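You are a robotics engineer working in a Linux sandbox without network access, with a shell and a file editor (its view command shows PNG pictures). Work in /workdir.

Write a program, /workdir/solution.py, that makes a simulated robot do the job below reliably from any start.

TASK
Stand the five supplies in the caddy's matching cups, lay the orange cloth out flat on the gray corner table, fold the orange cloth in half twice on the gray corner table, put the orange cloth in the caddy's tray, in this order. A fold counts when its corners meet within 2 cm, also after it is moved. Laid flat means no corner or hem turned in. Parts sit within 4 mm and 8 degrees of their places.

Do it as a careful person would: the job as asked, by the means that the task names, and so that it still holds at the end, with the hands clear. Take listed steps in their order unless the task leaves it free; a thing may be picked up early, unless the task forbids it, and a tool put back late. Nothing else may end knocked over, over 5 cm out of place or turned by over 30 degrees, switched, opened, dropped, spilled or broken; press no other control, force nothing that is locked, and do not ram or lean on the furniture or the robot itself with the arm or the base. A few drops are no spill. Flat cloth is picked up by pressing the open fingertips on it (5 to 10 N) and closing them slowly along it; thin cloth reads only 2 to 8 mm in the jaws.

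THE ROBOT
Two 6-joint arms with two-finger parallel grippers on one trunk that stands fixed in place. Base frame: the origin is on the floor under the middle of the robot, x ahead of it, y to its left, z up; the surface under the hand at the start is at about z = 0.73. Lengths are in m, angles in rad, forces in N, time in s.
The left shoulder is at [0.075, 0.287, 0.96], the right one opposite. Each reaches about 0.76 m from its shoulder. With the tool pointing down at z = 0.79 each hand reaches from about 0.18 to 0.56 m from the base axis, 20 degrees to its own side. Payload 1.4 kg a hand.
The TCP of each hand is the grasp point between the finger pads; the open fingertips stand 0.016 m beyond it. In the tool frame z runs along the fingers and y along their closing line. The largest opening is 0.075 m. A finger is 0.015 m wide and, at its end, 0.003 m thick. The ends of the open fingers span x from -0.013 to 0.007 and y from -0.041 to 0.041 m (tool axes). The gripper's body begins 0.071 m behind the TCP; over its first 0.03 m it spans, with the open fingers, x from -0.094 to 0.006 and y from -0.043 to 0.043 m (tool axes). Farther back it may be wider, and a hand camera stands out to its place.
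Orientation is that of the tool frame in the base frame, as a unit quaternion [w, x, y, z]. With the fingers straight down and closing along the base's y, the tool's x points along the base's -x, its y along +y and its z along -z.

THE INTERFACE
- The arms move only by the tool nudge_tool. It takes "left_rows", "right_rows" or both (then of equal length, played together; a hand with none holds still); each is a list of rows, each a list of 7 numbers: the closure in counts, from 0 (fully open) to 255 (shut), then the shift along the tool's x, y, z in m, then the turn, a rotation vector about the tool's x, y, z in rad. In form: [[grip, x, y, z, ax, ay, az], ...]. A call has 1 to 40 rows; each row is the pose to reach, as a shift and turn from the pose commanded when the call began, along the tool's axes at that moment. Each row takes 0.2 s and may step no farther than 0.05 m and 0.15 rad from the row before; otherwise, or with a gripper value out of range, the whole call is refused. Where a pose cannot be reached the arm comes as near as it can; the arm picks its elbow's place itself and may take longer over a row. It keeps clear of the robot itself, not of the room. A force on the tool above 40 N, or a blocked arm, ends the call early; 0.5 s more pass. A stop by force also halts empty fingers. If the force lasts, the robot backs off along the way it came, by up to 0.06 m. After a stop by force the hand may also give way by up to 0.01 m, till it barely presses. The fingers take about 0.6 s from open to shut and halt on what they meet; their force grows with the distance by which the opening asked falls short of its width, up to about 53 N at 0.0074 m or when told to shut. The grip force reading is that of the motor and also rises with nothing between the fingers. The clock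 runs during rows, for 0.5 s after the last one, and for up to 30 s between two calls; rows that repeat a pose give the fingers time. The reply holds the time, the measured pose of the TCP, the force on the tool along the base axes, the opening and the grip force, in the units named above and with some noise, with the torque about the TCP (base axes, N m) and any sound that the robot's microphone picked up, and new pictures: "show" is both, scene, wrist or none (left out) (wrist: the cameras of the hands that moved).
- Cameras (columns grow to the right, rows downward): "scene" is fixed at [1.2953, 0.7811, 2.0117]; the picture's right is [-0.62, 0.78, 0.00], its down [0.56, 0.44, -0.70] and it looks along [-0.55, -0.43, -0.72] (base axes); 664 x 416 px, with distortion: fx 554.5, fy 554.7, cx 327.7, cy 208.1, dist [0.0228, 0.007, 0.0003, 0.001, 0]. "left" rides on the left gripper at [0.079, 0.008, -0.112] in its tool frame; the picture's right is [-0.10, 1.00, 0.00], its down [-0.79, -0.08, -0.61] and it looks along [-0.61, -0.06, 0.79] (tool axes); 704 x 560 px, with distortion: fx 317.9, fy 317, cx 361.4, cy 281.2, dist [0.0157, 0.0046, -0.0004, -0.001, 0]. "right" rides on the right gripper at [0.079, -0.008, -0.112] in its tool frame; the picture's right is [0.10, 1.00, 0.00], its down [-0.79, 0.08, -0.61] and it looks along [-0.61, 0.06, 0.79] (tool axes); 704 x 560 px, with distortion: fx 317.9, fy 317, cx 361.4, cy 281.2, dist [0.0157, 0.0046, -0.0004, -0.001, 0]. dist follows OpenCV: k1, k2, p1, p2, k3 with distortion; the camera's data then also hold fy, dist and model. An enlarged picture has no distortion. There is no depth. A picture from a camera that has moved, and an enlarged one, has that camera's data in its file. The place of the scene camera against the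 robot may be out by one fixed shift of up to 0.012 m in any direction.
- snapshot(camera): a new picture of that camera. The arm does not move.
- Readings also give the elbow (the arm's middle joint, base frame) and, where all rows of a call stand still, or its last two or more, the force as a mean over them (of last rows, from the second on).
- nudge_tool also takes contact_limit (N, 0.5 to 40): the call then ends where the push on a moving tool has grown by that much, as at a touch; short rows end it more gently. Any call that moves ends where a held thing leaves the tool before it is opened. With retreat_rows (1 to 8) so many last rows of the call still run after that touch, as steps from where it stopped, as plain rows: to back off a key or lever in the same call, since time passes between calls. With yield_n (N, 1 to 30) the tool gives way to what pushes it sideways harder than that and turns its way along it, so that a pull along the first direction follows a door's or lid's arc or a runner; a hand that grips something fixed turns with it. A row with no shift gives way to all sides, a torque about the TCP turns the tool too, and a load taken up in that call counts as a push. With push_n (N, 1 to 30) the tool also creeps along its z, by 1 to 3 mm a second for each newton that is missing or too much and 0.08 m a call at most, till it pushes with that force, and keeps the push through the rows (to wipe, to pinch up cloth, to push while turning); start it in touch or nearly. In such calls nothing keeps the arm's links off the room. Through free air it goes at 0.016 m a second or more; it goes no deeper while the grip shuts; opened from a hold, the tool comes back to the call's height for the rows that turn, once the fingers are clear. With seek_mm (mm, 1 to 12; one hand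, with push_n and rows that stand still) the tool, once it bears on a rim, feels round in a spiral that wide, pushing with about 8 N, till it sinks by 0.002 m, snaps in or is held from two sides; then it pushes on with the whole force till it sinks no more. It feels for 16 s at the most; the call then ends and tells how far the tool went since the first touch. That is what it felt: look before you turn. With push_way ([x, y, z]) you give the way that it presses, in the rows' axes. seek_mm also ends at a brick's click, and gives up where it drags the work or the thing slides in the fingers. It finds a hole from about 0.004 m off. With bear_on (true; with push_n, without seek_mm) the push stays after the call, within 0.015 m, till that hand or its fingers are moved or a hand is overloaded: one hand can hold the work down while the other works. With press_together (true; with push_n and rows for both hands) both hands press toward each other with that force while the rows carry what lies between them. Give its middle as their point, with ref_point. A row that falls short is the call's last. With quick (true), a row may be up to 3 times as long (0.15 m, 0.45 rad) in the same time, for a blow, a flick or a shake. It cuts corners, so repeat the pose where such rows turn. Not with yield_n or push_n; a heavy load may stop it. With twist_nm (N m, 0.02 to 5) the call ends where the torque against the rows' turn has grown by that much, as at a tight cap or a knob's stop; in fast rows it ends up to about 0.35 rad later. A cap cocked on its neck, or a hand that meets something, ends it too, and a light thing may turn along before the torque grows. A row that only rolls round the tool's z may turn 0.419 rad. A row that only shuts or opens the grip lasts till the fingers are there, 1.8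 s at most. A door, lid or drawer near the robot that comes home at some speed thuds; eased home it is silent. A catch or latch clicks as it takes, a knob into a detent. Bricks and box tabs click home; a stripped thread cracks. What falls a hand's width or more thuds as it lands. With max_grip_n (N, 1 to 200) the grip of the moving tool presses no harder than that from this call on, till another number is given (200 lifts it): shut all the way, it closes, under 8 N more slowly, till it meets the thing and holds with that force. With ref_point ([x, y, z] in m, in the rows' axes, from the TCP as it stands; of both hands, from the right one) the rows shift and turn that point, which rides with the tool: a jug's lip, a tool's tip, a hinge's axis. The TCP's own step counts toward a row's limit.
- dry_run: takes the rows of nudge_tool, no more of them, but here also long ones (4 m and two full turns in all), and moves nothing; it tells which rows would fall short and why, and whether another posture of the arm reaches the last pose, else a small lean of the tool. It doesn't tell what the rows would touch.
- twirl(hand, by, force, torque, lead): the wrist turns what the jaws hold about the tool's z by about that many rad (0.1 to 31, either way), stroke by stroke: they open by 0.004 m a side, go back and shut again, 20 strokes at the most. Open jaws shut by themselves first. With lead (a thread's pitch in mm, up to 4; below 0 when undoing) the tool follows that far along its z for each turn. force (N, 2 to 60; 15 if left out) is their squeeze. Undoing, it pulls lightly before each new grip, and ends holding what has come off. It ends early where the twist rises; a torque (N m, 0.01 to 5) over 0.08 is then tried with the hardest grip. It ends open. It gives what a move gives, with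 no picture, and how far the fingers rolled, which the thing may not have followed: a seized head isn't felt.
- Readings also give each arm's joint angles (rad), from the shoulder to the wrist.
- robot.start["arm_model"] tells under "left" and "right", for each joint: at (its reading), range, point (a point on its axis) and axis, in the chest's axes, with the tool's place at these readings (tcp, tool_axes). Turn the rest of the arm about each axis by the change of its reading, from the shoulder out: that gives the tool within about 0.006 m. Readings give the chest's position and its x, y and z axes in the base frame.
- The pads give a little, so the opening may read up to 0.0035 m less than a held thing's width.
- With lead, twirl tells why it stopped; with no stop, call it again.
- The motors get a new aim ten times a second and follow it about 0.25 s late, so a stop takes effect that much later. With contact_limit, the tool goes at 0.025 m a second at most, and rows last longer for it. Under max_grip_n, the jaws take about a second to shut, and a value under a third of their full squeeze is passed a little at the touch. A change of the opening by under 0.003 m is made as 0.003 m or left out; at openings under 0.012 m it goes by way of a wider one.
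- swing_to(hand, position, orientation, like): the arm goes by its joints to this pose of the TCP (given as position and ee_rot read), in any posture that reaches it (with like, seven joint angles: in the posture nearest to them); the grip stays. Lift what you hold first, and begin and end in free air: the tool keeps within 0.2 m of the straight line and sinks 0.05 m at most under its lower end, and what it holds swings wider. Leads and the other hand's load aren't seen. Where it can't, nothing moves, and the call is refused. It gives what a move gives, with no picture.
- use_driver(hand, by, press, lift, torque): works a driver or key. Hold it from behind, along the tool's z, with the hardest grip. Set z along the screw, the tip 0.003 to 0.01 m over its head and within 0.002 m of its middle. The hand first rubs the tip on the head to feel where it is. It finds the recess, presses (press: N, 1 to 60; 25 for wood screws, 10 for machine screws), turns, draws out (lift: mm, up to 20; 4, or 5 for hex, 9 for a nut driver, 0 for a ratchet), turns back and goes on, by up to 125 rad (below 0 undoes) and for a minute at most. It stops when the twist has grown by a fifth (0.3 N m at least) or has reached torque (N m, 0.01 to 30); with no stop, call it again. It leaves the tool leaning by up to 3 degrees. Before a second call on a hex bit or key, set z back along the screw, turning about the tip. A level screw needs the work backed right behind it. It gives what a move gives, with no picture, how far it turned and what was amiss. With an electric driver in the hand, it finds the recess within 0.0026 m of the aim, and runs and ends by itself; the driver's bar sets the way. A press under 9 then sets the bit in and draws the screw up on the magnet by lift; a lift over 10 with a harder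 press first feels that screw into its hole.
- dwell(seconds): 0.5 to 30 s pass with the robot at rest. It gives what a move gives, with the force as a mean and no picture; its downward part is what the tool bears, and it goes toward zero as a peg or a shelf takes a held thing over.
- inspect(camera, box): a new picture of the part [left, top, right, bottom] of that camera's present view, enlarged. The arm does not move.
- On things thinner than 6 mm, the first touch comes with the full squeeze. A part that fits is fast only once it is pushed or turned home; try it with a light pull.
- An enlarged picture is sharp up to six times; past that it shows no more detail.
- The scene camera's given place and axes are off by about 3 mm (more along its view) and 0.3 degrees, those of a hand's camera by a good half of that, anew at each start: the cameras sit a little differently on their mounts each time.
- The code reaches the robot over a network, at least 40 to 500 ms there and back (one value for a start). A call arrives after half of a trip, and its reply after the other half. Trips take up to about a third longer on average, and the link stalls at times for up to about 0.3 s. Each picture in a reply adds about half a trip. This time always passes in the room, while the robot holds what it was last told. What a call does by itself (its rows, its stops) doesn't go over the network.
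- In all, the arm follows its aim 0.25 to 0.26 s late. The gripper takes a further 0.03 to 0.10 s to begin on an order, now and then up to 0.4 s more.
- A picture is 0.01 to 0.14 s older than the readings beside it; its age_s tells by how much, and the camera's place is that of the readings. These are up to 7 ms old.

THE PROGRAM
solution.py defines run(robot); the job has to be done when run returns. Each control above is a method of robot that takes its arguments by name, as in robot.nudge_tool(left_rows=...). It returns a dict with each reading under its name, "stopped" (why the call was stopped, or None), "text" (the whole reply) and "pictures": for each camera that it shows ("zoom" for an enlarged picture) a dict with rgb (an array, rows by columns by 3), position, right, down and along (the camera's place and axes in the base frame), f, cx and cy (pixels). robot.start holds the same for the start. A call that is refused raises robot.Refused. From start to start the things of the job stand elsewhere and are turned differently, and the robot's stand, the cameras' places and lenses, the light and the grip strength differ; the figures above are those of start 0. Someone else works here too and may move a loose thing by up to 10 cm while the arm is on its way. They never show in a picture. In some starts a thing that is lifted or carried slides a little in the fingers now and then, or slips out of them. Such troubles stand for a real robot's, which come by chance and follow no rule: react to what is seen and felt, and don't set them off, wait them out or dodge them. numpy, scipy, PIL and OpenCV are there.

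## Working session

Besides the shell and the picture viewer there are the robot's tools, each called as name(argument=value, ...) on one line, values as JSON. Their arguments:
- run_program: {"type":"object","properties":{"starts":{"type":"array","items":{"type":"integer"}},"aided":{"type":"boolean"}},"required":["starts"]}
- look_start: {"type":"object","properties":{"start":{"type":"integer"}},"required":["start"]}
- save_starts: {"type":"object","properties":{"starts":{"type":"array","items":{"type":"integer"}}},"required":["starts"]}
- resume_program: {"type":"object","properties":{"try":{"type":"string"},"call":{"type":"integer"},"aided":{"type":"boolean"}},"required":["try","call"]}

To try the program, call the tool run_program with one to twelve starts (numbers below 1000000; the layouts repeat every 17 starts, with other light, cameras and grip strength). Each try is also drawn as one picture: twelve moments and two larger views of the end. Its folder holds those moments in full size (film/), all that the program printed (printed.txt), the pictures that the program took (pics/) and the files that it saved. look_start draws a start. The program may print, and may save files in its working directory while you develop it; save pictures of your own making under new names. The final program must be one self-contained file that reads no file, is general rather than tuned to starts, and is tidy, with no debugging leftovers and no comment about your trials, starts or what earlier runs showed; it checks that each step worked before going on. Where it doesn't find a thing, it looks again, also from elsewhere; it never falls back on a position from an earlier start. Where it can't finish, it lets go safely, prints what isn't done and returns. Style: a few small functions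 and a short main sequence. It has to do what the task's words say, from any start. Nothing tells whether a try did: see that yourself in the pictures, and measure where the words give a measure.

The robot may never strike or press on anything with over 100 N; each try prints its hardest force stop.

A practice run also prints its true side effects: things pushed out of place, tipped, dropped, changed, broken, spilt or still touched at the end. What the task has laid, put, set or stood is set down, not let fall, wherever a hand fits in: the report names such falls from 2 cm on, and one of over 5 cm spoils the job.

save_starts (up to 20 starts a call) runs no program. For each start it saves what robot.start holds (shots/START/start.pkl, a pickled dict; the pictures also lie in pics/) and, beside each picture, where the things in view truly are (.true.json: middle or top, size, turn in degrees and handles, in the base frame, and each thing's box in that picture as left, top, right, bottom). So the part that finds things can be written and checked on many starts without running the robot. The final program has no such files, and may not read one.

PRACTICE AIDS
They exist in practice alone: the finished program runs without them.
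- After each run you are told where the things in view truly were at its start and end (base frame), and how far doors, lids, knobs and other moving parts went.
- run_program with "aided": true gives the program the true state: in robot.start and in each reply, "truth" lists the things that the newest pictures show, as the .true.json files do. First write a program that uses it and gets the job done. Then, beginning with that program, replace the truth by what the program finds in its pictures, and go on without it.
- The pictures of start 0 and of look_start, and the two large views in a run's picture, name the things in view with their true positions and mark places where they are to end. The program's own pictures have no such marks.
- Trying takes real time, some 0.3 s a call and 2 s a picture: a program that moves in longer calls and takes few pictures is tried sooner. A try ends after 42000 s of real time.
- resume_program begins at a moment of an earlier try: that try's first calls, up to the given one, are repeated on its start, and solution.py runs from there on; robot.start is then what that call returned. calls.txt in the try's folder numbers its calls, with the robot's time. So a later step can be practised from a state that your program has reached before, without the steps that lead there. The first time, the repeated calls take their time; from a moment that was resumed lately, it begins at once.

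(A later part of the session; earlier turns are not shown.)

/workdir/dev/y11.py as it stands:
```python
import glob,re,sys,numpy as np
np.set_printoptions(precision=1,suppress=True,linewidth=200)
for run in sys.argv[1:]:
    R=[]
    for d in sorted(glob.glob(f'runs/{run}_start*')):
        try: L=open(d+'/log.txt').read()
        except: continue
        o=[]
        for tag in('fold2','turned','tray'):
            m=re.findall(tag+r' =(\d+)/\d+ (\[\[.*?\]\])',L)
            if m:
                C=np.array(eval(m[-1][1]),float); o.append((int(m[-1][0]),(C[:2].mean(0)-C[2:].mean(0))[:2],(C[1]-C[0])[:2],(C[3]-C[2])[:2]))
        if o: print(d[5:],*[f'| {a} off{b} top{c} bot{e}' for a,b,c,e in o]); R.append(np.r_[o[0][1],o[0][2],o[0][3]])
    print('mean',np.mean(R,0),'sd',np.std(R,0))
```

run_program(starts=[409,427,430,453,471,491,496,514,534,553,571,594], aided=true)

```text
start 409: the program ran to its end; ended at 850 s after 571 calls; force stops 0; side effects: none; picture: runs/040_start409/film.png
truly, at the start (base frame, m): green caddy middle [0.437, -0.204, 0.742], turned -76.0 degrees; alcohol bottle middle [0.362, -0.483, 0.783], turned -87.0 degrees; glue stick middle [0.363, -0.407, 0.778], turned -93.0 degrees; grease jar middle [0.413, -0.549, 0.756], turned -146.0 degrees; needle tube middle [0.436, -0.451, 0.773], turned -93.0 degrees; oil bottle middle [0.513, -0.415, 0.771], turned -93.0 degrees; orange cloth middle [0.563, 0.342, 0.731], its own corners [[0.365, 0.441, 0.731], [0.461, 0.155, 0.731], [0.751, 0.246, 0.731], [0.655, 0.532, 0.733]], 100% lying open; gray corner table top [0.526, -0.156, 0.73], turned -90.0 degrees; caddy's tray top [0.403, -0.212, 0.734], turned -76.0 degrees; supplies board middle [0.436, -0.451,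 0.736], turned -93.0 degrees
truly, at the end (base frame, m): green caddy middle [0.43, -0.204, 0.742], turned -77.0 degrees; alcohol bottle middle [0.509, -0.099, 0.781], turned -82.0 degrees; glue stick middle [0.52, -0.145, 0.776], turned -153.0 degrees; grease jar middle [0.531, -0.193, 0.756], turned -138.0 degrees; needle tube middle [0.543, -0.236, 0.771], turned 24.0 degrees; oil bottle middle [0.549, -0.269, 0.769], turned -68.0 degrees; orange cloth middle [0.397, -0.219, 0.739], its own corners [[0.311, -0.162, 0.737], [0.316, -0.156, 0.735], [0.315, -0.154, 0.737], [0.332, -0.147, 0.738]], 28% lying open; gray corner table top [0.526, -0.156, 0.73], turned -90.0 degrees; caddy's tray top [0.396, -0.212, 0.734], turned -77.0 degrees; supplies board middle [0.431, -0.446, 0.736], turned -93.0 degrees
Done.

start 427: the program ran to its end; ended at 1079 s after 529 calls; force stops 0; side effects: none; picture: runs/040_start427/film.png
truly, at the start (base frame, m): green caddy middle [0.367, -0.24, 0.742], turned -72.0 degrees; alcohol bottle middle [0.32, -0.617, 0.783], turned 25.0 degrees; glue stick middle [0.296, -0.568, 0.778], turned 34.0 degrees; grease jar middle [0.224, -0.615, 0.756], turned 144.0 degrees; needle tube middle [0.34, -0.543, 0.773], turned -102.0 degrees; oil bottle middle [0.422, -0.52, 0.771], turned -102.0 degrees; orange cloth middle [0.479, 0.28, 0.731], its own corners [[0.323, 0.438, 0.731], [0.322, 0.136, 0.731], [0.626, 0.129, 0.731], [0.626, 0.431, 0.733]], 100% lying open; gray corner table top [0.456, -0.226, 0.73], turned -90.0 degrees; caddy's tray top [0.333, -0.251, 0.734], turned -72.0 degrees; supplies board middle [0.34, -0.543, 0.736], turned -102.0 degrees; teal t-shirt middle [0.529, -0.731,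 0.772], its own corners (two of the hem, then the upper outer ends) [[0.434, -0.741, 0.732], [0.55, -0.719, 0.731], [0.434, -0.806, 0.74], [0.452, -0.668, 0.733]], the middle of its top edge [0.613, -0.784, 0.74], 11% lying open
truly, at the end (base frame, m): green caddy middle [0.367, -0.24, 0.742], turned -72.0 degrees; alcohol bottle middle [0.438, -0.129, 0.781], turned 30.0 degrees; glue stick middle [0.451, -0.172, 0.776], turned 9.0 degrees; grease jar middle [0.467, -0.219, 0.756], turned 161.0 degrees; needle tube middle [0.482, -0.262, 0.771], turned 16.0 degrees; oil bottle middle [0.492, -0.295, 0.769], turned -95.0 degrees; orange cloth middle [0.328, -0.26, 0.739], its own corners [[0.236, -0.216, 0.736], [0.24, -0.209, 0.735], [0.239, -0.21, 0.736], [0.248, -0.207, 0.738]], 27% lying open; gray corner table top [0.456, -0.226, 0.73], turned -90.0 degrees; caddy's tray top [0.334, -0.251, 0.734], turned -72.0 degrees; supplies board middle [0.338, -0.543, 0.736], turned -102.0 degrees
Done.

start 430: the program ran to its end; ended at 716 s after 515 calls; force stops 0; side effects: none; picture: runs/040_start430/film.png
truly, at the start (base frame, m): green caddy middle [0.367, -0.172, 0.742], turned -87.0 degrees; alcohol bottle middle [0.51, -0.393, 0.748], turned -82.0 degrees; glue stick middle [0.253, -0.408, 0.778], turned -87.0 degrees; grease jar middle [0.258, -0.488, 0.758], turned -87.0 degrees; needle tube middle [0.33, -0.444, 0.773], turned -87.0 degrees; oil bottle middle [0.318, -0.507, 0.771], turned 61.0 degrees; orange cloth middle [0.467, 0.307, 0.731], its own corners [[0.262, 0.392, 0.731], [0.379, 0.113, 0.731], [0.661, 0.224, 0.731], [0.545, 0.503, 0.733]], 100% lying open; gray corner table top [0.456, -0.156, 0.73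], turned -90.0 degrees; caddy's tray top [0.332, -0.174, 0.734], turned -87.0 degrees; supplies board middle [0.33, -0.444, 0.736], turned -87.0 degrees; teal t-shirt middle [0.529, -0.661, 0.772], its own corners (two of the hem, then the upper outer ends) [[0.434, -0.671, 0.732], [0.55, -0.648, 0.731], [0.434, -0.735, 0.74], [0.452, -0.597, 0.733]], the middle of its top edge [0.613, -0.713, 0.74], 11% lying open
truly, at the end (base frame, m): green caddy middle [0.367, -0.172, 0.742], turned -87.0 degrees; alcohol bottle middle [0.464, -0.082, 0.781], turned -153.0 degrees; glue stick middle [0.466, -0.13, 0.776], turned -80.0 degrees; grease jar middle [0.468, -0.18, 0.756], turned -12.0 degrees; needle tube middle [0.471, -0.224, 0.771], turned -11.0 degrees; oil bottle middle [0.472, -0.259, 0.769], turned 57.0 degrees; orange cloth middle [0.336, -0.182, 0.739], its own corners [[0.263, -0.106, 0.736], [0.268, -0.107, 0.735], [0.268, -0.106, 0.737], [0.275, -0.107, 0.738]], 27% lying open; gray corner table top [0.456, -0.156, 0.73], turned -90.0 degrees; caddy's tray top [0.332, -0.174, 0.734], turned -87.0 degrees; supplies board middle [0.328, -0.442, 0.736], turned -87.0 degrees; teal t-shirt middle [0.529, -0.661, 0.772], its own corners (two of the hem, then the upper outer ends) [[0.434, -0.671, 0.732], [0.55, -0.648, 0.731], [0.434, -0.735, 0.74], [0.452, -0.597, 0.733]], the middle of its top edge [0.613, -0.713, 0.74], 11% lying open
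Done.

start 453: the program ran to its end; ended at 966 s after 562 calls; force stops 0; side effects: none; picture: runs/040_start453/film.png
truly, at the start (base frame, m): green caddy middle [0.324, -0.187, 0.742], turned -94.0 degrees; alcohol bottle middle [0.369, -0.512, 0.783], turned -86.0 degrees; glue stick middle [0.241, -0.617, 0.743], turned 4.0 degrees; grease jar middle [0.341, -0.571, 0.756], turned -36.0 degrees; needle tube middle [0.292, -0.477, 0.773], turned -86.0 degrees; oil bottle middle [0.428, -0.473, 0.765], turned 171.0 degrees; orange cloth middle [0.436, 0.296, 0.731], its own corners [[0.289, 0.461, 0.731], [0.272, 0.16, 0.731], [0.575, 0.137, 0.731], [0.591, 0.439, 0.733]], 100% lying open; gray corner table top [0.42, -0.191, 0.73], turned -90.0 degrees; caddy's tray top [0.289, -0.185, 0.734], turned -94.0 degrees; supplies board middle [0.292, -0.477, 0.736], turned -86.0 degrees
truly, at the end (base frame, m): green caddy middle [0.325, -0.187, 0.742], turned -94.0 degrees; alcohol bottle middle [0.434, -0.11, 0.781], turned -77.0 degrees; glue stick middle [0.429, -0.158, 0.776], turned -92.0 degrees; grease jar middle [0.426, -0.206, 0.756], turned 82.0 degrees; needle tube middle [0.423, -0.251, 0.771], turned -27.0 degrees; oil bottle middle [0.421, -0.286, 0.769], turned 175.0 degrees; orange cloth middle [0.28, -0.187, 0.739], its own corners [[0.199, -0.125, 0.736], [0.207, -0.115, 0.735], [0.206, -0.113, 0.737], [0.215, -0.118, 0.738]], 28% lying open; gray corner table top [0.42, -0.191, 0.73], turned -90.0 degrees; caddy's tray top [0.291, -0.185, 0.734], turned -94.0 degrees; supplies board middle [0.289, -0.476, 0.736], turned -86.0 degrees; teal t-shirt middle [0.493, -0.696, 0.772], its own corners (two of the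 hem, then the upper outer ends) [[0.398, -0.706, 0.732], [0.515, -0.683, 0.731], [0.399, -0.77, 0.74], [0.417, -0.633, 0.733]], the middle of its top edge [0.577, -0.749, 0.74], 11% lying open
Done.

start 471: the program ran to its end; ended at 858 s after 539 calls; force stops 0; side effects: none; picture: runs/040_start471/film.png
truly, at the start (base frame, m): green caddy middle [0.464, -0.186, 0.742], turned -77.0 degrees; alcohol bottle middle [0.369, -0.441, 0.783], turned -170.0 degrees; glue stick middle [0.429, -0.555, 0.778], turned 1.0 degrees; grease jar middle [0.289, -0.508, 0.758], turned 99.0 degrees; needle tube middle [0.414, -0.47, 0.773], turned -107.0 degrees; oil bottle middle [0.358, -0.53, 0.771], turned 106.0 degrees; orange cloth middle [0.534, 0.31, 0.731], its own corners [[0.38, 0.469, 0.731], [0.376, 0.167, 0.731], [0.679, 0.157, 0.731], [0.683, 0.459, 0.733]], 100% lying open; gray corner table top [0.526, -0.156, 0.73], turned -90.0 degrees; caddy's tray top [0.43, -0.194, 0.734], turned -77.0 degrees; supplies board middle [0.414, -0.47, 0.736], turned -107.0 degrees
truly, at the end (base frame, m): green caddy middle [0.464, -0.187, 0.742], turned -77.0 degrees; alcohol bottle middle [0.543, -0.081, 0.781], turned -170.0 degrees; glue stick middle [0.554, -0.127, 0.776], turned -30.0 degrees; grease jar middle [0.565, -0.175, 0.756], turned 92.0 degrees; needle tube middle [0.576, -0.219, 0.771], turned -77.0 degrees; oil bottle middle [0.585, -0.253, 0.769], turned 129.0 degrees; orange cloth middle [0.431, -0.203, 0.739], its own corners [[0.34, -0.148, 0.739], [0.345, -0.152, 0.735], [0.344, -0.15, 0.736], [0.351, -0.148, 0.738]], 27% lying open; gray corner table top [0.526, -0.156, 0.73], turned -90.0 degrees; caddy's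 tray top [0.43, -0.195, 0.734], turned -77.0 degrees; supplies board middle [0.412, -0.466, 0.736], turned -107.0 degrees
Done.

start 491: the program ran to its end; ended at 756 s after 512 calls; force stops 0; side effects: none; picture: runs/040_start491/film.png
truly, at the start (base frame, m): green caddy middle [0.416, -0.181, 0.742], turned -91.0 degrees; alcohol bottle middle [0.561, -0.471, 0.748], turned -87.0 degrees; glue stick middle [0.414, -0.514, 0.772], turned -124.0 degrees; grease jar middle [0.304, -0.504, 0.756], turned 171.0 degrees; needle tube middle [0.376, -0.409, 0.773], turned -89.0 degrees; oil bottle middle [0.489, -0.403, 0.771], turned -82.0 degrees; orange cloth middle [0.515, 0.392, 0.731], its own corners [[0.349, 0.539, 0.731], [0.368, 0.237, 0.731], [0.671, 0.25, 0.731], [0.652, 0.551, 0.733]], 100% lying open; gray corner table top [0.491, -0.12, 0.73], turned -90.0 degrees; caddy's tray top [0.381, -0.181, 0.734], turned -91.0 degrees; supplies board middle [0.376, -0.409, 0.736], turned -89.0 degrees; teal t-shirt middle [0.564, -0.625, 0.772], its own corners (two of the hem, then the upper outer ends) [[0.469, -0.635, 0.732], [0.586, -0.613, 0.731], [0.47, -0.699, 0.74], [0.488, -0.562, 0.733]], the middle of its top edge [0.648, -0.678, 0.74], 11% lying open
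truly, at the end (base frame, m): green caddy middle [0.416, -0.181, 0.742], turned -91.0 degrees; alcohol bottle middle [0.519, -0.098, 0.781], turned 179.0 degrees; glue stick middle [0.518, -0.145, 0.776], turned -84.0 degrees; grease jar middle [0.519, -0.195, 0.756], turned -118.0 degrees; needle tube middle [0.517, -0.239, 0.771], turned -14.0 degrees; oil bottle middle [0.518, -0.274, 0.769], turned -78.0 degrees; orange cloth middle [0.374, -0.183, 0.739], its own corners [[0.3, -0.11, 0.738], [0.305, -0.117, 0.735], [0.304, -0.111, 0.736], [0.308, -0.104, 0.736]], 27% lying open; gray corner table top [0.491, -0.12, 0.73], turned -90.0 degrees; caddy's tray top [0.381, -0.181, 0.734], turned -91.0 degrees; supplies board middle [0.374, -0.408, 0.736], turned -89.0 degrees; teal t-shirt middle [0.564, -0.625, 0.772], its own corners (two of the hem, then the upper outer ends) [[0.469, -0.635, 0.732], [0.586, -0.613, 0.731], [0.47, -0.699, 0.74], [0.488, -0.562, 0.733]], the middle of its top edge [0.648, -0.678, 0.74], 11% lying open
Done.

start 496: the program ran to its end; ended at 789 s after 608 calls; force stops 2, the hardest at 42 N; side effects: none; picture: runs/040_start496/film.png
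truly, at the start (base frame, m): green caddy middle [0.33, -0.234, 0.742], turned -78.0 degrees; alcohol bottle middle [0.491, -0.486, 0.748], turned -91.0 degrees; glue stick middle [0.31, -0.553, 0.778], turned -151.0 degrees; grease jar middle [0.21, -0.584, 0.756], turned 16.0 degrees; needle tube middle [0.299, -0.495, 0.773], turned -94.0 degrees; oil bottle middle [0.336, -0.634, 0.74], turned -4.0 degrees; orange cloth middle [0.435, 0.264, 0.731], its own corners [[0.356, 0.471, 0.731], [0.233, 0.195, 0.731], [0.508, 0.066, 0.731], [0.63, 0.342, 0.733]], 100% lying open; gray corner table top [0.42, -0.191, 0.73], turned -90.0 degrees; caddy's tray top [0.296, -0.241, 0.734], turned -78.0 degrees; supplies board middle [0.299, -0.495, 0.736], turned -94.0 degrees; teal t-shirt middle [0.493, -0.696, 0.772], its own corners (two of the hem, then the upper outer ends) [[0.398, -0.706, 0.732], [0.515, -0.683, 0.731], [0.399, -0.77, 0.74], [0.417, -0.633, 0.733]], the middle of its top edge [0.577, -0.749, 0.74], 11% lying open
truly, at the end (base frame, m): green caddy middle [0.33, -0.234, 0.742], turned -79.0 degrees; alcohol bottle middle [0.412, -0.131, 0.781], turned 163.0 degrees; glue stick middle [0.422, -0.177, 0.776], turned -168.0 degrees; grease jar middle [0.433, -0.225, 0.756], turned 28.0 degrees; needle tube middle [0.442, -0.269, 0.771], turned -157.0 degrees; oil bottle middle [0.448, -0.304, 0.769], turned -150.0 degrees; orange cloth middle [0.427, 0.238, 0.738], its own corners [[0.523, 0.307, 0.732], [0.45, 0.314, 0.731], [0.455, 0.316, 0.732], [0.524, 0.305, 0.731]], 30% lying open; gray corner table top [0.42, -0.191, 0.73], turned -90.0 degrees; caddy's tray top [0.296, -0.241, 0.734], turned -79.0 degrees; supplies board middle [0.298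, -0.494, 0.736], turned -94.0 degrees; teal t-shirt middle [0.493, -0.696, 0.772], its own corners (two of the hem, then the upper outer ends) [[0.398, -0.706, 0.732], [0.515, -0.683, 0.731], [0.399, -0.77, 0.74], [0.417, -0.633, 0.733]], the middle of its top edge [0.577, -0.749, 0.74], 11% lying open
Stopped: the fold did not come out right
Not done: fold again, put in tray

start 514: the program ran to its end; ended at 929 s after 714 calls; force stops 0; side effects: none; picture: runs/040_start514/film.png
truly, at the start (base frame, m): green caddy middle [0.433, -0.077, 0.742], turned -71.0 degrees; alcohol bottle middle [0.362, -0.584, 0.748], turned 0.0 degrees; glue stick middle [0.442, -0.556, 0.743], turned -178.0 degrees; grease jar middle [0.257, -0.513, 0.758], turned 166.0 degrees; needle tube middle [0.36, -0.433, 0.773], turned -87.0 degrees; oil bottle middle [0.433, -0.389, 0.771], turned -87.0 degrees; orange cloth middle [0.574, 0.335, 0.731], its own corners [[0.425, 0.499, 0.731], [0.411, 0.197, 0.731], [0.714, 0.177, 0.731], [0.728, 0.479, 0.733]], 100% lying open; gray corner table top [0.491, -0.12, 0.73], turned -90.0 degrees; caddy's tray top [0.4, -0.088, 0.734], turned -71.0 degrees; supplies board middle [0.361, -0.433, 0.736], turned -87.0 degrees; teal t-shirt middle [0.564, -0.625, 0.772], its own corners (two of the hem, then the upper outer ends) [[0.469, -0.635, 0.732], [0.586, -0.613, 0.731], [0.47, -0.7, 0.74], [0.488, -0.562, 0.733]], the middle of its top edge [0.648, -0.678, 0.74], 11% lying open
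truly, at the end (base frame, m): green caddy middle [0.435, -0.077, 0.742], turned -71.0 degrees; alcohol bottle middle [0.504, 0.037, 0.781], turned 12.0 degrees; glue stick middle [0.519, -0.008, 0.776], turned -126.0 degrees; grease jar middle [0.536, -0.055, 0.756], turned -127.0 degrees; needle tube middle [0.549, -0.096, 0.771], turned -37.0 degrees; oil bottle middle [0.562, -0.129, 0.769], turned -72.0 degrees; orange cloth middle [0.404, -0.093, 0.739], its own corners [[0.31, -0.05, 0.737], [0.311, -0.052, 0.735], [0.308, -0.053, 0.737], [0.321, -0.046, 0.738]], 27% lying open; gray corner table top [0.491, -0.12, 0.73], turned -90.0 degrees; caddy's tray top [0.402, -0.088, 0.734], turned -71.0 degrees; supplies board middle [0.357, -0.431, 0.736], turned -86.0 degrees; teal t-shirt middle [0.564, -0.625, 0.772], its own corners (two of the hem, then the upper outer ends) [[0.469, -0.635, 0.732], [0.586, -0.613, 0.731], [0.469, -0.7, 0.74], [0.488, -0.562, 0.732]], the middle of its top edge [0.648, -0.678, 0.74], 11% lying open
Done.

start 534: the program ran to its end; ended at 758 s after 471 calls; force stops 0; side effects: none; picture: runs/040_start534/film.png
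truly, at the start (base frame, m): green caddy middle [0.366, -0.118, 0.742], turned -70.0 degrees; alcohol bottle middle [0.396, -0.557, 0.777], turned -10.0 degrees; glue stick middle [0.458, -0.519, 0.778], turned -8.0 degrees; grease jar middle [0.238, -0.557, 0.752], turned 30.0 degrees; needle tube middle [0.364, -0.444, 0.773], turned -102.0 degrees; oil bottle middle [0.344, -0.509, 0.771], turned -2.0 degrees; orange cloth middle [0.465, 0.316, 0.731], its own corners [[0.301, 0.465, 0.731], [0.315, 0.163, 0.731], [0.619, 0.172, 0.731], [0.604, 0.474, 0.733]], 100% lying open; gray corner table top [0.456, -0.156, 0.73], turned -90.0 degrees; caddy's tray top [0.333, -0.13, 0.734], turned -70.0 degrees; supplies board middle [0.364, -0.444, 0.736], turned -102.0 degrees; teal t-shirt middle [0.529, -0.661, 0.772], its own corners (two of the hem, then the upper outer ends) [[0.434, -0.671, 0.732], [0.55, -0.648, 0.731], [0.434, -0.735, 0.74], [0.452, -0.597, 0.733]], the middle of its top edge [0.613, -0.713, 0.74], 11% lying open
truly, at the end (base frame, m): green caddy middle [0.366, -0.118, 0.742], turned -70.0 degrees; alcohol bottle middle [0.435, -0.003, 0.781], turned 25.0 degrees; glue stick middle [0.45, -0.048, 0.776], turned -44.0 degrees; grease jar middle [0.467, -0.095, 0.756], turned 108.0 degrees; needle tube middle [0.481, -0.138, 0.771], turned -12.0 degrees; oil bottle middle [0.493, -0.17, 0.769], turned 0.0 degrees; orange cloth middle [0.32, -0.14, 0.739], its own corners [[0.223, -0.103, 0.737], [0.226, -0.108, 0.735], [0.224, -0.106, 0.736], [0.235, -0.092, 0.737]], 27% lying open; gray corner table top [0.456, -0.156, 0.73], turned -90.0 degrees; caddy's tray top [0.333, -0.13, 0.734], turned -70.0 degrees; supplies board middle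 [0.363, -0.443, 0.736], turned -102.0 degrees; teal t-shirt middle [0.529, -0.661, 0.772], its own corners (two of the hem, then the upper outer ends) [[0.434, -0.671, 0.732], [0.55, -0.648, 0.731], [0.434, -0.735, 0.74], [0.452, -0.597, 0.733]], the middle of its top edge [0.613, -0.713, 0.74], 11% lying open
Done.

start 553: the program ran to its end; ended at 945 s after 717 calls; force stops 0; side effects: none; picture: runs/040_start553/film.png
truly, at the start (base frame, m): green caddy middle [0.37, -0.129, 0.742], turned -68.0 degrees; alcohol bottle middle [0.528, -0.44, 0.748], turned -96.0 degrees; glue stick middle [0.202, -0.548, 0.772], turned -51.0 degrees; grease jar middle [0.289, -0.539, 0.756], turned -14.0 degrees; needle tube middle [0.337, -0.444, 0.773], turned -87.0 degrees; oil bottle middle [0.419, -0.56, 0.765], turned -41.0 degrees; orange cloth middle [0.549, 0.335, 0.73], its own corners [[0.386, 0.485, 0.731], [0.4, 0.183, 0.731], [0.704, 0.192, 0.731], [0.672, 0.476, 0.689]], 100% lying open; gray corner table top [0.456, -0.156, 0.73], turned -90.0 degrees; caddy's tray top [0.337, -0.143, 0.734], turned -68.0 degrees; supplies board middle [0.337, -0.444, 0.736], turned -87.0 degrees; teal t-shirt middle [0.529, -0.661, 0.772], its own corners (two of the hem, then the upper outer ends) [[0.434, -0.671, 0.732], [0.55, -0.648, 0.731], [0.434, -0.735, 0.74], [0.452, -0.597, 0.733]], the middle of its top edge [0.613, -0.713, 0.74], 11% lying open
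truly, at the end (base frame, m): green caddy middle [0.37, -0.129, 0.742], turned -68.0 degrees; alcohol bottle middle [0.433, -0.014, 0.781], turned -138.0 degrees; glue stick middle [0.451, -0.057, 0.776], turned -34.0 degrees; grease jar middle [0.47, -0.103, 0.756], turned -2.0 degrees; needle tube middle [0.485, -0.144, 0.771], turned -103.0 degrees; oil bottle middle [0.498, -0.176, 0.769], turned -15.0 degrees; orange cloth middle [0.334, -0.15, 0.739], its own corners [[0.234, -0.117, 0.737], [0.243, -0.109, 0.735], [0.241, -0.108, 0.737], [0.245, -0.109, 0.738]], 27% lying open; gray corner table top [0.456, -0.156, 0.73], turned -90.0 degrees; caddy's tray top [0.338, -0.143, 0.734], turned -68.0 degrees; supplies board middle [0.335, -0.443, 0.736], turned -87.0 degrees; teal t-shirt middle [0.529, -0.66, 0.772], its own corners (two of the hem, then the upper outer ends) [[0.434, -0.671, 0.732], [0.55, -0.648, 0.731], [0.434, -0.735, 0.74], [0.452, -0.597, 0.732]], the middle of its top edge [0.613, -0.713, 0.74], 12% lying open
Done.

start 571: the program ran to its end; ended at 926 s after 531 calls; force stops 0; side effects: none; picture: runs/040_start571/film.png
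truly, at the start (base frame, m): green caddy middle [0.381, -0.235, 0.742], turned -94.0 degrees; alcohol bottle middle [0.399, -0.608, 0.748], turned 179.0 degrees; glue stick middle [0.19, -0.554, 0.772], turned 122.0 degrees; grease jar middle [0.282, -0.534, 0.758], turned 28.0 degrees; needle tube middle [0.325, -0.455, 0.773], turned -90.0 degrees; oil bottle middle [0.452, -0.471, 0.765], turned 20.0 degrees; orange cloth middle [0.47, 0.351, 0.731], its own corners [[0.298, 0.491, 0.731], [0.33, 0.19, 0.731], [0.633, 0.217, 0.731], [0.6, 0.517, 0.733]], 100% lying open; gray corner table top [0.456, -0.156, 0.73], turned -90.0 degrees; caddy's tray top [0.346, -0.233, 0.734], turned -94.0 degrees; supplies board middle [0.325, -0.455, 0.736], turned -90.0 degrees; teal t-shirt middle [0.529, -0.661, 0.772], its own corners (two of the hem, then the upper outer ends) [[0.434, -0.671, 0.732], [0.55, -0.648, 0.731], [0.434, -0.735, 0.74], [0.452, -0.597, 0.733]], the middle of its top edge [0.613, -0.713, 0.74], 11% lying open
truly, at the end (base frame, m): green caddy middle [0.406, -0.234, 0.742], turned -87.0 degrees; alcohol bottle middle [0.503, -0.145, 0.781], turned -136.0 degrees; glue stick middle [0.507, -0.191, 0.776], turned 121.0 degrees; grease jar middle [0.509, -0.241, 0.756], turned 0.0 degrees; needle tube middle [0.51, -0.285, 0.771], turned 35.0 degrees; oil bottle middle [0.512, -0.32, 0.769], turned 27.0 degrees; orange cloth middle [0.361, -0.235, 0.738], its own corners [[0.285, -0.163, 0.738], [0.289, -0.168, 0.735], [0.288, -0.165, 0.737], [0.3, -0.156, 0.738]], 27% lying open; gray corner table top [0.456, -0.156, 0.73], turned -90.0 degrees; caddy's tray top [0.371, -0.236, 0.734], turned -87.0 degrees; supplies board middle [0.321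, -0.452, 0.736], turned -91.0 degrees; teal t-shirt middle [0.529, -0.661, 0.771], its own corners (two of the hem, then the upper outer ends) [[0.434, -0.671, 0.732], [0.55, -0.648, 0.731], [0.434, -0.736, 0.74], [0.452, -0.597, 0.732]], the middle of its top edge [0.613, -0.713, 0.74], 12% lying open
Done.

start 594: the program ran to its end; ended at 816 s after 480 calls; force stops 1, the hardest at 44 N; side effects: none; picture: runs/040_start594/film.png
truly, at the start (base frame, m): green caddy middle [0.476, -0.137, 0.742], turned -84.0 degrees; alcohol bottle middle [0.445, -0.456, 0.783], turned 175.0 degrees; glue stick middle [0.274, -0.489, 0.772], turned -22.0 degrees; grease jar middle [0.353, -0.423, 0.758], turned -90.0 degrees; needle tube middle [0.428, -0.384, 0.773], turned -90.0 degrees; oil bottle middle [0.53, -0.358, 0.771], turned -135.0 degrees; orange cloth middle [0.539, 0.402, 0.731], its own corners [[0.35, 0.516, 0.731], [0.422, 0.223, 0.731], [0.718, 0.291, 0.731], [0.645, 0.584, 0.733]], 100% lying open; gray corner table top [0.526, -0.085, 0.73], turned -90.0 degrees; caddy's tray top [0.441, -0.14, 0.734], turned -84.0 degrees; supplies board middle [0.428, -0.384, 0.736], turned -90.0 degrees; teal t-shirt middle [0.6, -0.59, 0.772], its own corners (two of the hem, then the upper outer ends) [[0.504, -0.6, 0.732], [0.621, -0.577, 0.731], [0.505, -0.664, 0.74], [0.523, -0.527, 0.733]], the middle of its top edge [0.683, -0.642, 0.74], 11% lying open
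truly, at the end (base frame, m): green caddy middle [0.477, -0.136, 0.742], turned -85.0 degrees; alcohol bottle middle [0.571, -0.043, 0.781], turned 165.0 degrees; glue stick middle [0.574, -0.089, 0.776], turned 28.0 degrees; grease jar middle [0.58, -0.138, 0.756], turned -79.0 degrees; needle tube middle [0.584, -0.184, 0.771], turned -53.0 degrees; oil bottle middle [0.587, -0.217, 0.769], turned -89.0 degrees; orange cloth middle [0.438, -0.149, 0.74], its own corners [[0.368, -0.081, 0.738], [0.354, -0.09, 0.735], [0.353, -0.084, 0.736], [0.375, -0.077, 0.738]], 28% lying open; gray corner table top [0.526, -0.085, 0.73], turned -90.0 degrees; caddy's tray top [0.442, -0.14, 0.734], turned -85.0 degrees; supplies board middle [0.425, -0.382, 0.736], turned -90.0 degrees; teal t-shirt middle [0.6, -0.59, 0.772], its own corners (two of the hem, then the upper outer ends) [[0.504, -0.6, 0.732], [0.621, -0.577, 0.731], [0.505, -0.664, 0.74], [0.523, -0.527, 0.733]], the middle of its top edge [0.683, -0.642, 0.74], 11% lying open
Done.
```

```bash
cd /workdir; python dev/y11.py 040; grep -h check_cup runs/040*/log.txt | cut -d' ' -f3- | sort | cut -c1-90; grep -E "FAILED|MOVE|SET FREE" runs/040*/log.txt | cut -c6-150
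```

```text
040_start409 | 17 off[ 6.5 -9.5] top[-4. 13.] bot[3. 2.] | 18 off[10.5  1.5] top[-16.   2.] bot[-1.  3.] | 25 off[6.5 0.5] top[-22. -15.] bot[-1.  2.]
040_start427 | 13 off[ 4.5 -6.5] top[-3.  9.] bot[4. 0.] | 12 off[5.5 1. ] top[-11.   1.] bot[2. 3.] | 15 off[ 2.5 -2.5] top[-12. -10.] bot[-1. -1.]
040_start430 | 11 off[1. 0.] top[-3. 12.] bot[3. 2.] | 12 off[-0.5  1. ] top[-12.   1.] bot[-1.  3.] | 12 off[1.5 0. ] top[-13.   2.] bot[0. 2.]
040_start453 | 15 off[-0.5 -6.5] top[-6. 14.] bot[3. 1.] | 17 off[ 3.5 -3.5] top[-17.  -2.] bot[0. 3.] | 17 off[ 0.5 -7.5] top[-16.  -7.] bot[-1.  2.]
040_start471 | 11 off[ 0.5 -1.5] top[-1. 11.] bot[4. 0.] | 11 off[ 1.  -0.5] top[-11.   1.] bot[1. 4.] | 11 off[1. 4.] top[-11.   0.] bot[-1.  2.]
040_start491 | 19 off[13. -5.] top[-5.  3.] bot[7. 1.] | 18 off[ 6.5 10.5] top[-8. -3.] bot[1. 6.] | 13 off[-0.5  8. ] top[-8. -6.] bot[-1.  6.]
040_start496 | 74 off[ 71. -10.] top[-1.  2.] bot[5. 2.]
040_start514 | 13 off[ 1.  -6.5] top[-5. 12.] bot[3. 3.] | 13 off[ 4.5 -1.5] top[-13.   0.] bot[-2.  5.] | 14 off[6.5 4.5] top[-12.  -4.] bot[-3. -1.]
040_start534 | 21 off[13.  -9.5] top[-5. 12.] bot[3. 3.] | 20 off[12.5  6.5] top[-13.   0.] bot[-2.  3.] | 18 off[4.  9.5] top[-12. -11.] bot[-2.  2.]
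040_start553 | 9 off[-1.5  3. ] top[-3.  9.] bot[2. 1.] | 11 off[-4.5 -0.5] top[-12.   1.] bot[-1.  2.] | 13 off[-2.5 -4.5] top[-11.  -8.] bot[-2.  1.]
040_start571 | 19 off[11. -7.] top[-4. 11.] bot[4. 1.] | 18 off[8.5 8.5] top[-14.  -1.] bot[-1.  4.] | 16 off[4.5 7. ] top[-16.  -7.] bot[-1.  3.]
040_start594 | 29 off[ 15.5 -24. ] top[0. 2.] bot[5. 2.] | 30 off[26.5 10. ] top[-4.  0.] bot[-1.  4.] | 24 off[19.  8.] top[-7. -4.] bot[-1.  6.]
mean [11.2 -6.9 -3.3  9.2  3.8  1.5] sd [18.9  6.4  1.8  4.2  1.3  1. ]
('blue',True,[[0.74,0.99],[0.74,0.98]],([1,-1,0],0))
('blue',True,[[0.75,1.1],[0.74,1.11]],([0,0,0],0))
('blue',True,[[0.77,0.93],[0.76,0.94]],([0,1,0],0))
('blue',True,[[0.78,0.99],[0.8,1.0]],([0,0,0],0))
('blue',True,[[0.8,1.0],[0.76,1.0]],([-1,0,0],0))
('blue',True,[[0.8,1.11],[0.79,1.11]],([-2,-1,0],0))
('blue',True,[[0.84,1.0],[0.83,1.0]],([2,0,0],0))
('blue',True,[[0.86,1.06],[0.85,1.04]],([0,-1,0],0))
('blue',True,[[0.89,0.99],[0.88,0.98]],([-1,0,0],0))
('blue',True,[[0.9,0.93],[0.9,0.93]],([0,0,0],0))
('blue',True,[[0.91,1.08],[0.91,1.08]],([1,0,0],0))
('blue',True,[[0.93,0.98],[0.93,0.98]],([0,0,0],0))
('purple',True,[[0.63,1.05],[0.37,1.11]],([-1,1,0],0))
('purple',True,[[0.69,0.96],[1.05,0.99]],([-1,1,0],0))
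('purple',True,[[0.76,0.93],[0.81,0.9]],([1,0,0],0))
('purple',True,[[0.84,0.96],[0.41,0.99]],([0,0,0],0))
('purple',True,[[0.9,1.03],[0.69,1.0]],([0,-1,0],0))
('purple',True,[[0.95,1.06],[0.95,1.05]],([-1,-1,0],0))
('purple',True,[[0.99,1.04],[0.66,1.03]],([-1,1,0],0))
('purple',True,[[1.0,1.04],[0.56,1.02]],([0,-1,1],0))
('purple',True,[[1.02,1.11],[1.01,1.1]],([-1,0,0],0))
('purple',True,[[1.04,1.02],[0.99,0.73]],([-1,1,0],0))
('purple',True,[[1.08,0.96],[0.65,0.94]],([-1,1,0],0))
('purple',True,[[1.1,1.1],[1.07,1.07]],([1,0,0],0))
('red',True,[[0.61,1.08],[0.59,1.08]],([-1,2,0],0))
('red',True,[[0.77,1.15],[0.71,1.14]],([0,0,0],0))
('red',True,[[0.81,1.06],[0.75,0.95]],([1,1,0],0))
('red',True,[[0.88,1.14],[0.5,0.91]],([1,-1,0],0))
('red',True,[[0.9,1.14],[0.87,1.14]],([0,-1,0],0))
('red',True,[[0.97,1.14],[0.68,1.16]],([-1,0,0],0))
('red',True,[[1.01,1.22],[1.05,0.63]],([0,1,1],0))
('red',True,[[1.06,1.25],[0.78,1.23]],([0,1,0],0))
('red',True,[[1.09,1.14],[1.15,1.12]],([0,1,0],0))
('red',True,[[1.1,1.27],[1.07,1.28]],([-1,1,0],0))
('red',True,[[1.13,1.07],[1.05,0.61]],([-1,0,0],0))
('red',True,[[1.17,1.04],[0.7,1.02]],([0,0,1],0))
('white',True,[[0.19,0.6],[0.1,0.59]],([0,1,0],0))
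('white',True,[[0.24,0.72],[0.21,0.66]],([0,-1,0],0))
('white',True,[[0.34,0.66],[0.44,0.67]],([0,1,0],0))
('white',True,[[0.42,0.69],[0.42,0.68]],([-1,1,0],0))
('white',True,[[0.49,0.72],[0.4,0.75]],([-2,1,0],0))
('white',True,[[0.51,0.72],[0.49,0.72]],([0,0,0],0))
('white',True,[[0.53,0.85],[0.53,0.83]],([0,1,0],0))
('white',True,[[0.55,0.61],[0.55,0.61]],([2,1,0],0))
('white',True,[[0.57,0.7],[0.59,0.7]],([0,1,0],0))
('white',True,[[0.64,0.72],[0.64,0.72]],([-1,0,0],0))
('white',True,[[0.7,0.78],[0.67,0.78]],([1,0,0],0))
('white',True,[[0.84,0.84],[0.88,0.83]],([0,0,0],0))
('yellow',False,[[0.46,0.69],[1.3,0.64]],([1,0,0],0))
('yellow',True,[[0.22,0.8],[0.23,0.82]],([1,-1,0],0))
('yellow',True,[[0.4,0.82],[0.32,0.8]],([1,-1,0],0))
('yellow',True,[[0.43,0.67],[0.17,0.69]],([-1,-1,0],0))
('yellow',True,[[0.45,0.86],[0.52,0.87]],([0,-1,0],0))
('yellow',True,[[0.46,0.88],[0.41,0.84]],([0,0,0],0))
('yellow',True,[[0.47,0.83],[0.44,0.84]],([1,0,0],0))
('yellow',True,[[0.49,0.75],[0.33,0.44]],([1,1,0],0))
('yellow',True,[[0.5,0.86],[0.3,0.62]],([-1,1,0],0))
('yellow',True,[[0.51,0.74],[-0.01,0.58]],([1,-1,0],0))
('yellow',True,[[0.55,0.81],[0.42,0.84]],([0,-1,0],0))
('yellow',True,[[0.57,0.82],[0.57,0.83]],([-1,0,0],0))
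('yellow',True,[[0.6,0.48],[0.44,0.38]],([0,1,0],0))
040_start409/log.txt:720 FAILED in gap_before the cloth has moved
040_start409/log.txt:720 SET FREE [49.6,30.0]
040_start409/log.txt:723 MOVE lr fell short
040_start427/log.txt:457 MOVE r fell short
040_start453/log.txt:843 MOVE lr fell short
040_start471/log.txt:340 MOVE r stopped in row 5 (right hand): the held thing left the tool; the commanded pose 
040_start496/log.txt:735 MOVE l stopped in row 6 (left hand): the force on the tool passed its limit at 40 N (th
040_start496/log.txt:738 MOVE l fell short
040_start496/log.txt:741 MOVE l stopped in row 10 (left hand): the force on the tool passed its limit at 42 N (t
040_start496/log.txt:742 MOVE l fell short
040_start496/log.txt:785 FAILED in fold_again the fold did not come out right
040_start496/log.txt:785 SET FREE [21.5,0.0]
040_start534/log.txt:649 MOVE lr fell short
040_start553/log.txt:95 MOVE r stopped in row 16 (right hand): the held thing left the tool; the commanded pose
040_start553/log.txt:468 MOVE r stopped in row 26 (right hand): the held thing left the tool; the commanded pose
040_start594/log.txt:640 MOVE l stopped in row 9 (left hand): the force on the tool passed its limit at 44 N (th
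040_start594/log.txt:644 MOVE l fell short
040_start594/log.txt:648 MOVE l fell short
```

```bash
cd /workdir/runs; for s in 496 594; do echo == $s; awk '/OK fold_once/{f=1} f' 040_start$s/log.txt | cut -c1-210 | head -24; done; awk '$2>722 && $2<746' 040_start496/trace.txt | cut -c1-170; awk '$2>628 && $2<652' 040_start594/trace.txt | cut -c1-170; cat 040_start594/dry.txt | tail -3
```

```text
== 496
641 OK fold_once
668 see [308,159] a44 [387,123] -5 [1] [[-4,-1],[-7,2]]
689 see [312,155] a43 [549,292] -4 [1] [[-4,-1],[-7,2]]
712   gap 13
723  scoop 2.0 tip [-3,-3,19] moved [[2,-19],[-1,2],[0,2],[1,-19]] 
735 MOVE l stopped in row 6 (left hand): the force on the tool passed its limit at 40 N (th
738 MOVE l fell short
741 MOVE l stopped in row 10 (left hand): the force on the tool passed its limit at 42 N (t
742 MOVE l fell short
744  traced tip [390,258,7] 20 A [[2,79,-2],[-3,82,-6]]
749  clamped [2.0,2.3] yaw 4 flap [-5,83] span [-16,-111,16] A [[-18,16,17],[-24,20,10]] l11 l6
755   aim far [467,383] go [171,-10] h 101 T [[11,19,24],[3,25,27]] ci [[-2,5],[-3,4],[-2,4],[-1,4],[-5,11],[1,13],[-8,12],[3,17],[1,-3],[0,-4],[2,1],None] [2.0,2.3] 
760   aim far [467,383] go [28,-2] h 49 T [[14,17,23],[11,19,29]] ci [None] [2.3,2.3] 
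770   aim far [467,383] go [8,-6] h 25 T [[15,17,23],[13,18,25]] ci [None] [21.5,2.3] r6
771   aim far [467,383] go [6,-5] h 25 T [[15,18,23],[14,19,25]] ci [None] [21.5,2.3] 
773   aim far [467,383] go [0,-1] h 25 T [[15,17,23],[13,19,25]] ci [None] [21.5,2.3] 
773   opening h 25 B [[-21,23],[-16,25]] T [[15,17,23],[13,19,25]]
776   opened [[53,14,1],[52,16,2],[-21,23,1],[-16,25,2]]
782 fold2 =74/74 [[36,-6,1],[35,-4,2],[-38,4,1],[-33,6,2]] top 58
785 see [179,191] a28 [438,221] 2 [] =74/74
785 FAILED in fold_again the fold did not come out right
785 SET FREE [21.5,0.0]
== 594
527 OK fold_once
557 see [307,161] a45 [388,112] -8 [1] [[-5,0],[-6,2]]
584 see [309,159] a40 [542,292] -2 [1] [[-5,-1],[-6,2]]
611   gap 14
625  scoop 2.5 tip [0,-4,17] moved [[3,-23],[0,2],[-1,3],[3,-22]] 
640 MOVE l stopped in row 9 (left hand): the force on the tool passed its limit at 44 N (th
644 MOVE l fell short
648 MOVE l fell short
652  traced tip [420,320,12] -1 A [[-24,7,27],[-30,7,28]]
659  clamped [2.5,2.5] yaw 12 flap [43,18] span [-16,-110,21] A [[-17,11,21],[-22,13,23]] 
666   aim far [454,313] go [112,-13] h 102 T [[12,14,33],[10,16,39]] ci [[0,-5],[-4,-6],[0,-6],[-4,-7],[-4,1],[-3,2],[-8,1],[-4,3],[-7,-9],[-8,-12],[-6,-4],[-7,-9]] [2.5,2.5] 
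670   aim far [452,314] go [30,-2] h 51 T [[18,14,33],[17,12,37]] ci [[-9,-8]] [2.5,2.5] 
684   aim far [451,316] go [-3,3] h 25 T [[18,11,33],[17,10,37]] ci [[-9,-6]] [22.3,2.5] 
686   aim far [451,316] go [-1,2] h 24 T [[18,11,33],[17,10,37]] ci [[-9,-6]] [22.3,2.5] 
686   opening h 24 B [[49,33],[53,35]] T [[18,11,33],[17,10,37]]
690   opened [[64,6,21],[64,7,23],[49,33,1],[54,35,2]]
697 fold2 =29/29 [[8,-13,1],[8,-11,2],[-10,11,1],[-5,13,2]] top 30
702 see [150,181] a25 [396,224] 2 [2] =29/29
702 OK fold_again
726 see [172,151] a23 [365,282] -9 [2] =30/30
726 turned =30/30 [[15,5,1],[11,5,2],[-13,-7,1],[-14,-3,2]] top 30
758   gap 19
773  scoop 9.0 tip [-1,-7,14] moved [[5,-26],[5,-26],[6,-24],[5,-26]] 
794 in =24/24 [[12,6,8],[6,2,8],[-8,-8,5],[-10,-1,6]] top 43
386 722.7 {'left_rows': 5} | l [0.44  0.335 0.784] q[-0.19  0.78  1.6   0.97  1.05 -1.93] w0.0299 F[-1.8, -0.4, -0.7] 
387 724.2 {'right_rows': 4} | r [0.42  0.199 0.773] q[ 0.91  1.01  1.58 -0.33  1.18 -1.69] w0.002 F[-0.5, -0.3, -2.2] 
388 725.2 {'right_rows': 2} | r [0.421 0.208 0.792] q[ 0.92  0.98  1.56 -0.31  1.2  -1.66] w0.002 F[1.6, 1.1, -3.7] 
389 727.5 {'left_rows': 8} | l [0.39  0.295 0.813] q[-0.26  0.31  2.69 -0.43  0.7  -1.87] w0.065 F[-0.2, 2.3, 2.7] 
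390 728.3 {'show': 'wrist', 'left_rows': 1} | l [0.39  0.295 0.813] q[-0.26  0.31  2.69 -0.44  0.7  -1.87] w0.065 F[-0.6, 0.8, 2.1] 
391 729.8 {'left_rows': 4} | l [0.391 0.251 0.79 ] q[-0.12  0.62  2.79 -1.09  0.69 -1.66] w0.065 F[1.0, 0.9, 1.8] 
392 730.5 {'left_rows': 1} | l [0.387 0.25  0.776] q[-0.12  0.71  2.79 -1.19  0.7  -1.65] w0.065 F[-0.8, 0.7, 2.4] 
393 731.3 {'left_rows': 1} | l [0.388 0.25  0.775] q[-0.13  0.71  2.78 -1.18  0.69 -1.67] w0.065 F[-4.1, 1.4, 4.2] 
394 732.1 {'left_rows': 1} | l [0.388 0.251 0.775] q[-0.13  0.7   2.77 -1.15  0.69 -1.67] w0.065 F[-5.0, -0.3, 3.7] 
395 732.9 {'left_rows': 1} | l [0.388 0.251 0.775] q[-0.13  0.7   2.77 -1.14  0.7  -1.67] w0.065 F[-6.7, 0.4, 4.2] 
396 734.6 {'left_rows': 8} | l [0.393 0.25  0.775] q[-0.15  0.68  2.72 -1.03  0.62 -1.65] w0.065 F[0.5, 0.0, 0.0] ['stops so far: 1, the hardest at 40 N', 'stopped in row
397 735.4 {'show': 'wrist', 'left_rows': 1} | l [0.394 0.251 0.774] q[-0.15  0.68  2.72 -1.03  0.63 -1.65] w0.065 F[-0.5, 0.4, 0.3] ['stops so far: 1, the hardest at 40 N
398 737.5 {'left_rows': 7} | l [0.399 0.254 0.773] q[-0.07  0.61  2.73 -0.98  0.83 -1.57] w0.0647 F[-22.6, 7.6, 26.6] ['stops so far: 1, the hardest at 40 N']
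399 738.3 {'show': 'wrist', 'left_rows': 1} | l [0.399 0.253 0.773] q[-0.07  0.61  2.73 -0.98  0.83 -1.57] w0.0647 F[-20.7, 6.1, 23.6] ['stops so far: 1, the hardest at 4
400 740.8 {'left_rows': 10} | l [0.393 0.247 0.773] q[-0.06  0.59  2.73 -0.93  0.8  -1.55] w0.065 F[-2.8, -1.9, 2.3] ['stops so far: 2, the hardest at 42 N', 'stopped in 
401 742.4 {'left_rows': 5} | l [0.403 0.264 0.774] q[-0.07  0.58  2.73 -0.95  0.9  -1.61] w0.065 F[-16.9, -8.9, 20.2] ['stops so far: 2, the hardest at 42 N']
402 743.2 {'show': 'wrist', 'left_rows': 1} | l [0.403 0.264 0.774] q[-0.07  0.58  2.73 -0.95  0.9  -1.61] w0.065 F[-16.0, -8.8, 19.7] ['stops so far: 2, the hardest at 4
403 744.0 {'show': 'wrist', 'right_rows': 1} | r [0.419 0.21  0.793] q[ 0.92  0.98  1.55 -0.31  1.2  -1.66] w0.002 F[0.2, -0.7, -0.5] ['stops so far: 2, the hardest at 42
404 745.8 {'left_rows': 5} | l [0.424 0.328 0.778] q[-0.12  0.64  2.73 -1.1   1.18 -1.66] w0.0159 F[0.5, 0.1, 2.4] ['stops so far: 2, the hardest at 42 N']
283 628.2 {'right_rows': 2} | r [0.423 0.199 0.792] q[ 0.94  0.95  1.61 -0.42  1.2  -1.69] w0.0025 F[0.1, -0.2, -2.4] 
284 630.7 {'left_rows': 8} | l [0.39  0.282 0.816] q[-0.27  0.28  2.66 -0.33  0.69 -1.87] w0.065 F[0.3, 0.9, 1.6] 
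285 631.7 {'show': 'wrist', 'left_rows': 1} | l [0.389 0.282 0.816] q[-0.27  0.28  2.66 -0.33  0.69 -1.87] w0.065 F[0.1, 0.1, 1.3] 
286 633.6 {'left_rows': 4} | l [0.389 0.234 0.789] q[-0.01  0.69  2.86 -1.42  0.91 -1.35] w0.065 F[0.4, 2.2, 3.8] 
287 634.7 {'left_rows': 1} | l [0.383 0.235 0.776] q[-0.01  0.79  2.86 -1.51  0.92 -1.36] w0.065 F[0.1, 0.3, 4.0] 
288 635.8 {'left_rows': 1} | l [0.384 0.235 0.776] q[-0.01  0.79  2.86 -1.51  0.92 -1.36] w0.0648 F[-7.0, 1.7, 6.1] 
289 636.8 {'left_rows': 1} | l [0.384 0.235 0.776] q[-0.02  0.79  2.86 -1.5   0.91 -1.37] w0.0648 F[-10.6, 1.7, 8.5] 
290 637.9 {'left_rows': 1} | l [0.385 0.234 0.775] q[-0.02  0.78  2.85 -1.47  0.9  -1.37] w0.0647 F[-12.0, 1.6, 8.2] 
291 640.4 {'left_rows': 9} | l [0.396 0.235 0.775] q[-0.08  0.72  2.78 -1.3   0.78 -1.38] w0.065 F[-0.1, 1.3, -0.4] ['stops so far: 1, the hardest at 44 N', 'stopped in r
292 641.4 {'show': 'wrist', 'left_rows': 1} | l [0.397 0.236 0.775] q[-0.08  0.72  2.78 -1.3   0.79 -1.38] w0.065 F[0.3, 1.0, -0.1] ['stops so far: 1, the hardest at 44 N
293 643.9 {'left_rows': 7} | l [0.403 0.243 0.775] q[ 0.04  0.62  2.78 -1.19  1.07 -1.34] w0.065 F[-16.1, -1.6, 14.2] ['stops so far: 1, the hardest at 44 N']
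294 645.0 {'show': 'wrist', 'left_rows': 1} | l [0.403 0.244 0.775] q[ 0.04  0.62  2.78 -1.19  1.07 -1.34] w0.065 F[-15.8, -1.5, 13.5] ['stops so far: 1, the hardest at 4
295 648.0 {'left_rows': 10} | l [0.432 0.347 0.787] q[-0.07  0.62  2.72 -1.17  1.46 -1.45] w0.065 F[-0.7, -1.3, 1.9] ['stops so far: 1, the hardest at 44 N']
296 649.3 {'left_rows': 2} | l [0.429 0.322 0.78 ] q[-0.07  0.62  2.73 -1.15  1.31 -1.44] w0.065 F[1.2, 0.0, -1.8] ['stops so far: 1, the hardest at 44 N']
297 650.4 {'show': 'wrist', 'left_rows': 1} | l [0.429 0.323 0.78 ] q[-0.07  0.62  2.73 -1.15  1.31 -1.44] w0.065 F[0.1, 0.0, 0.8] ['stops so far: 1, the hardest at 44 N'
298 651.7 {'show': 'wrist', 'right_rows': 1} | r [0.423 0.2   0.793] q[ 0.94  0.95  1.61 -0.42  1.2  -1.69] w0.0025 F[0.4, -0.2, -0.6] ['stops so far: 1, the hardest at 4cat: 040_start594/dry.txt: No such file or directory
```

```bash
cd /workdir; python dev/hv.py 4 .6 040_start496:lr:728:748 040_start594:lr:633:654; ls runs/040_start496/*.jpg runs/040_start594/*.jpg
```

```text
runs/040_start496/z01_laid.jpg
runs/040_start496/z02_scoop0.jpg
runs/040_start496/z03_scoop.jpg
runs/040_start496/z04_traced.jpg
runs/040_start496/z05_clamped.jpg
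runs/040_start496/z06_down.jpg
runs/040_start496/z07_opening.jpg
runs/040_start496/z08_opened.jpg
runs/040_start496/z09_fold2.jpg
runs/040_start594/z01_laid.jpg
runs/040_start594/z02_scoop0.jpg
runs/040_start594/z03_scoop.jpg
runs/040_start594/z04_traced.jpg
runs/040_start594/z05_clamped.jpg
runs/040_start594/z06_down.jpg
runs/040_start594/z07_opening.jpg
runs/040_start594/z08_opened.jpg
runs/040_start594/z09_fold2.jpg
runs/040_start594/z10_turned.jpg
runs/040_start594/z11_scoop0.jpg
runs/040_start594/z12_scoop.jpg
runs/040_start594/z13_in.jpg
runs/040_start594/z14_tray.jpg
```

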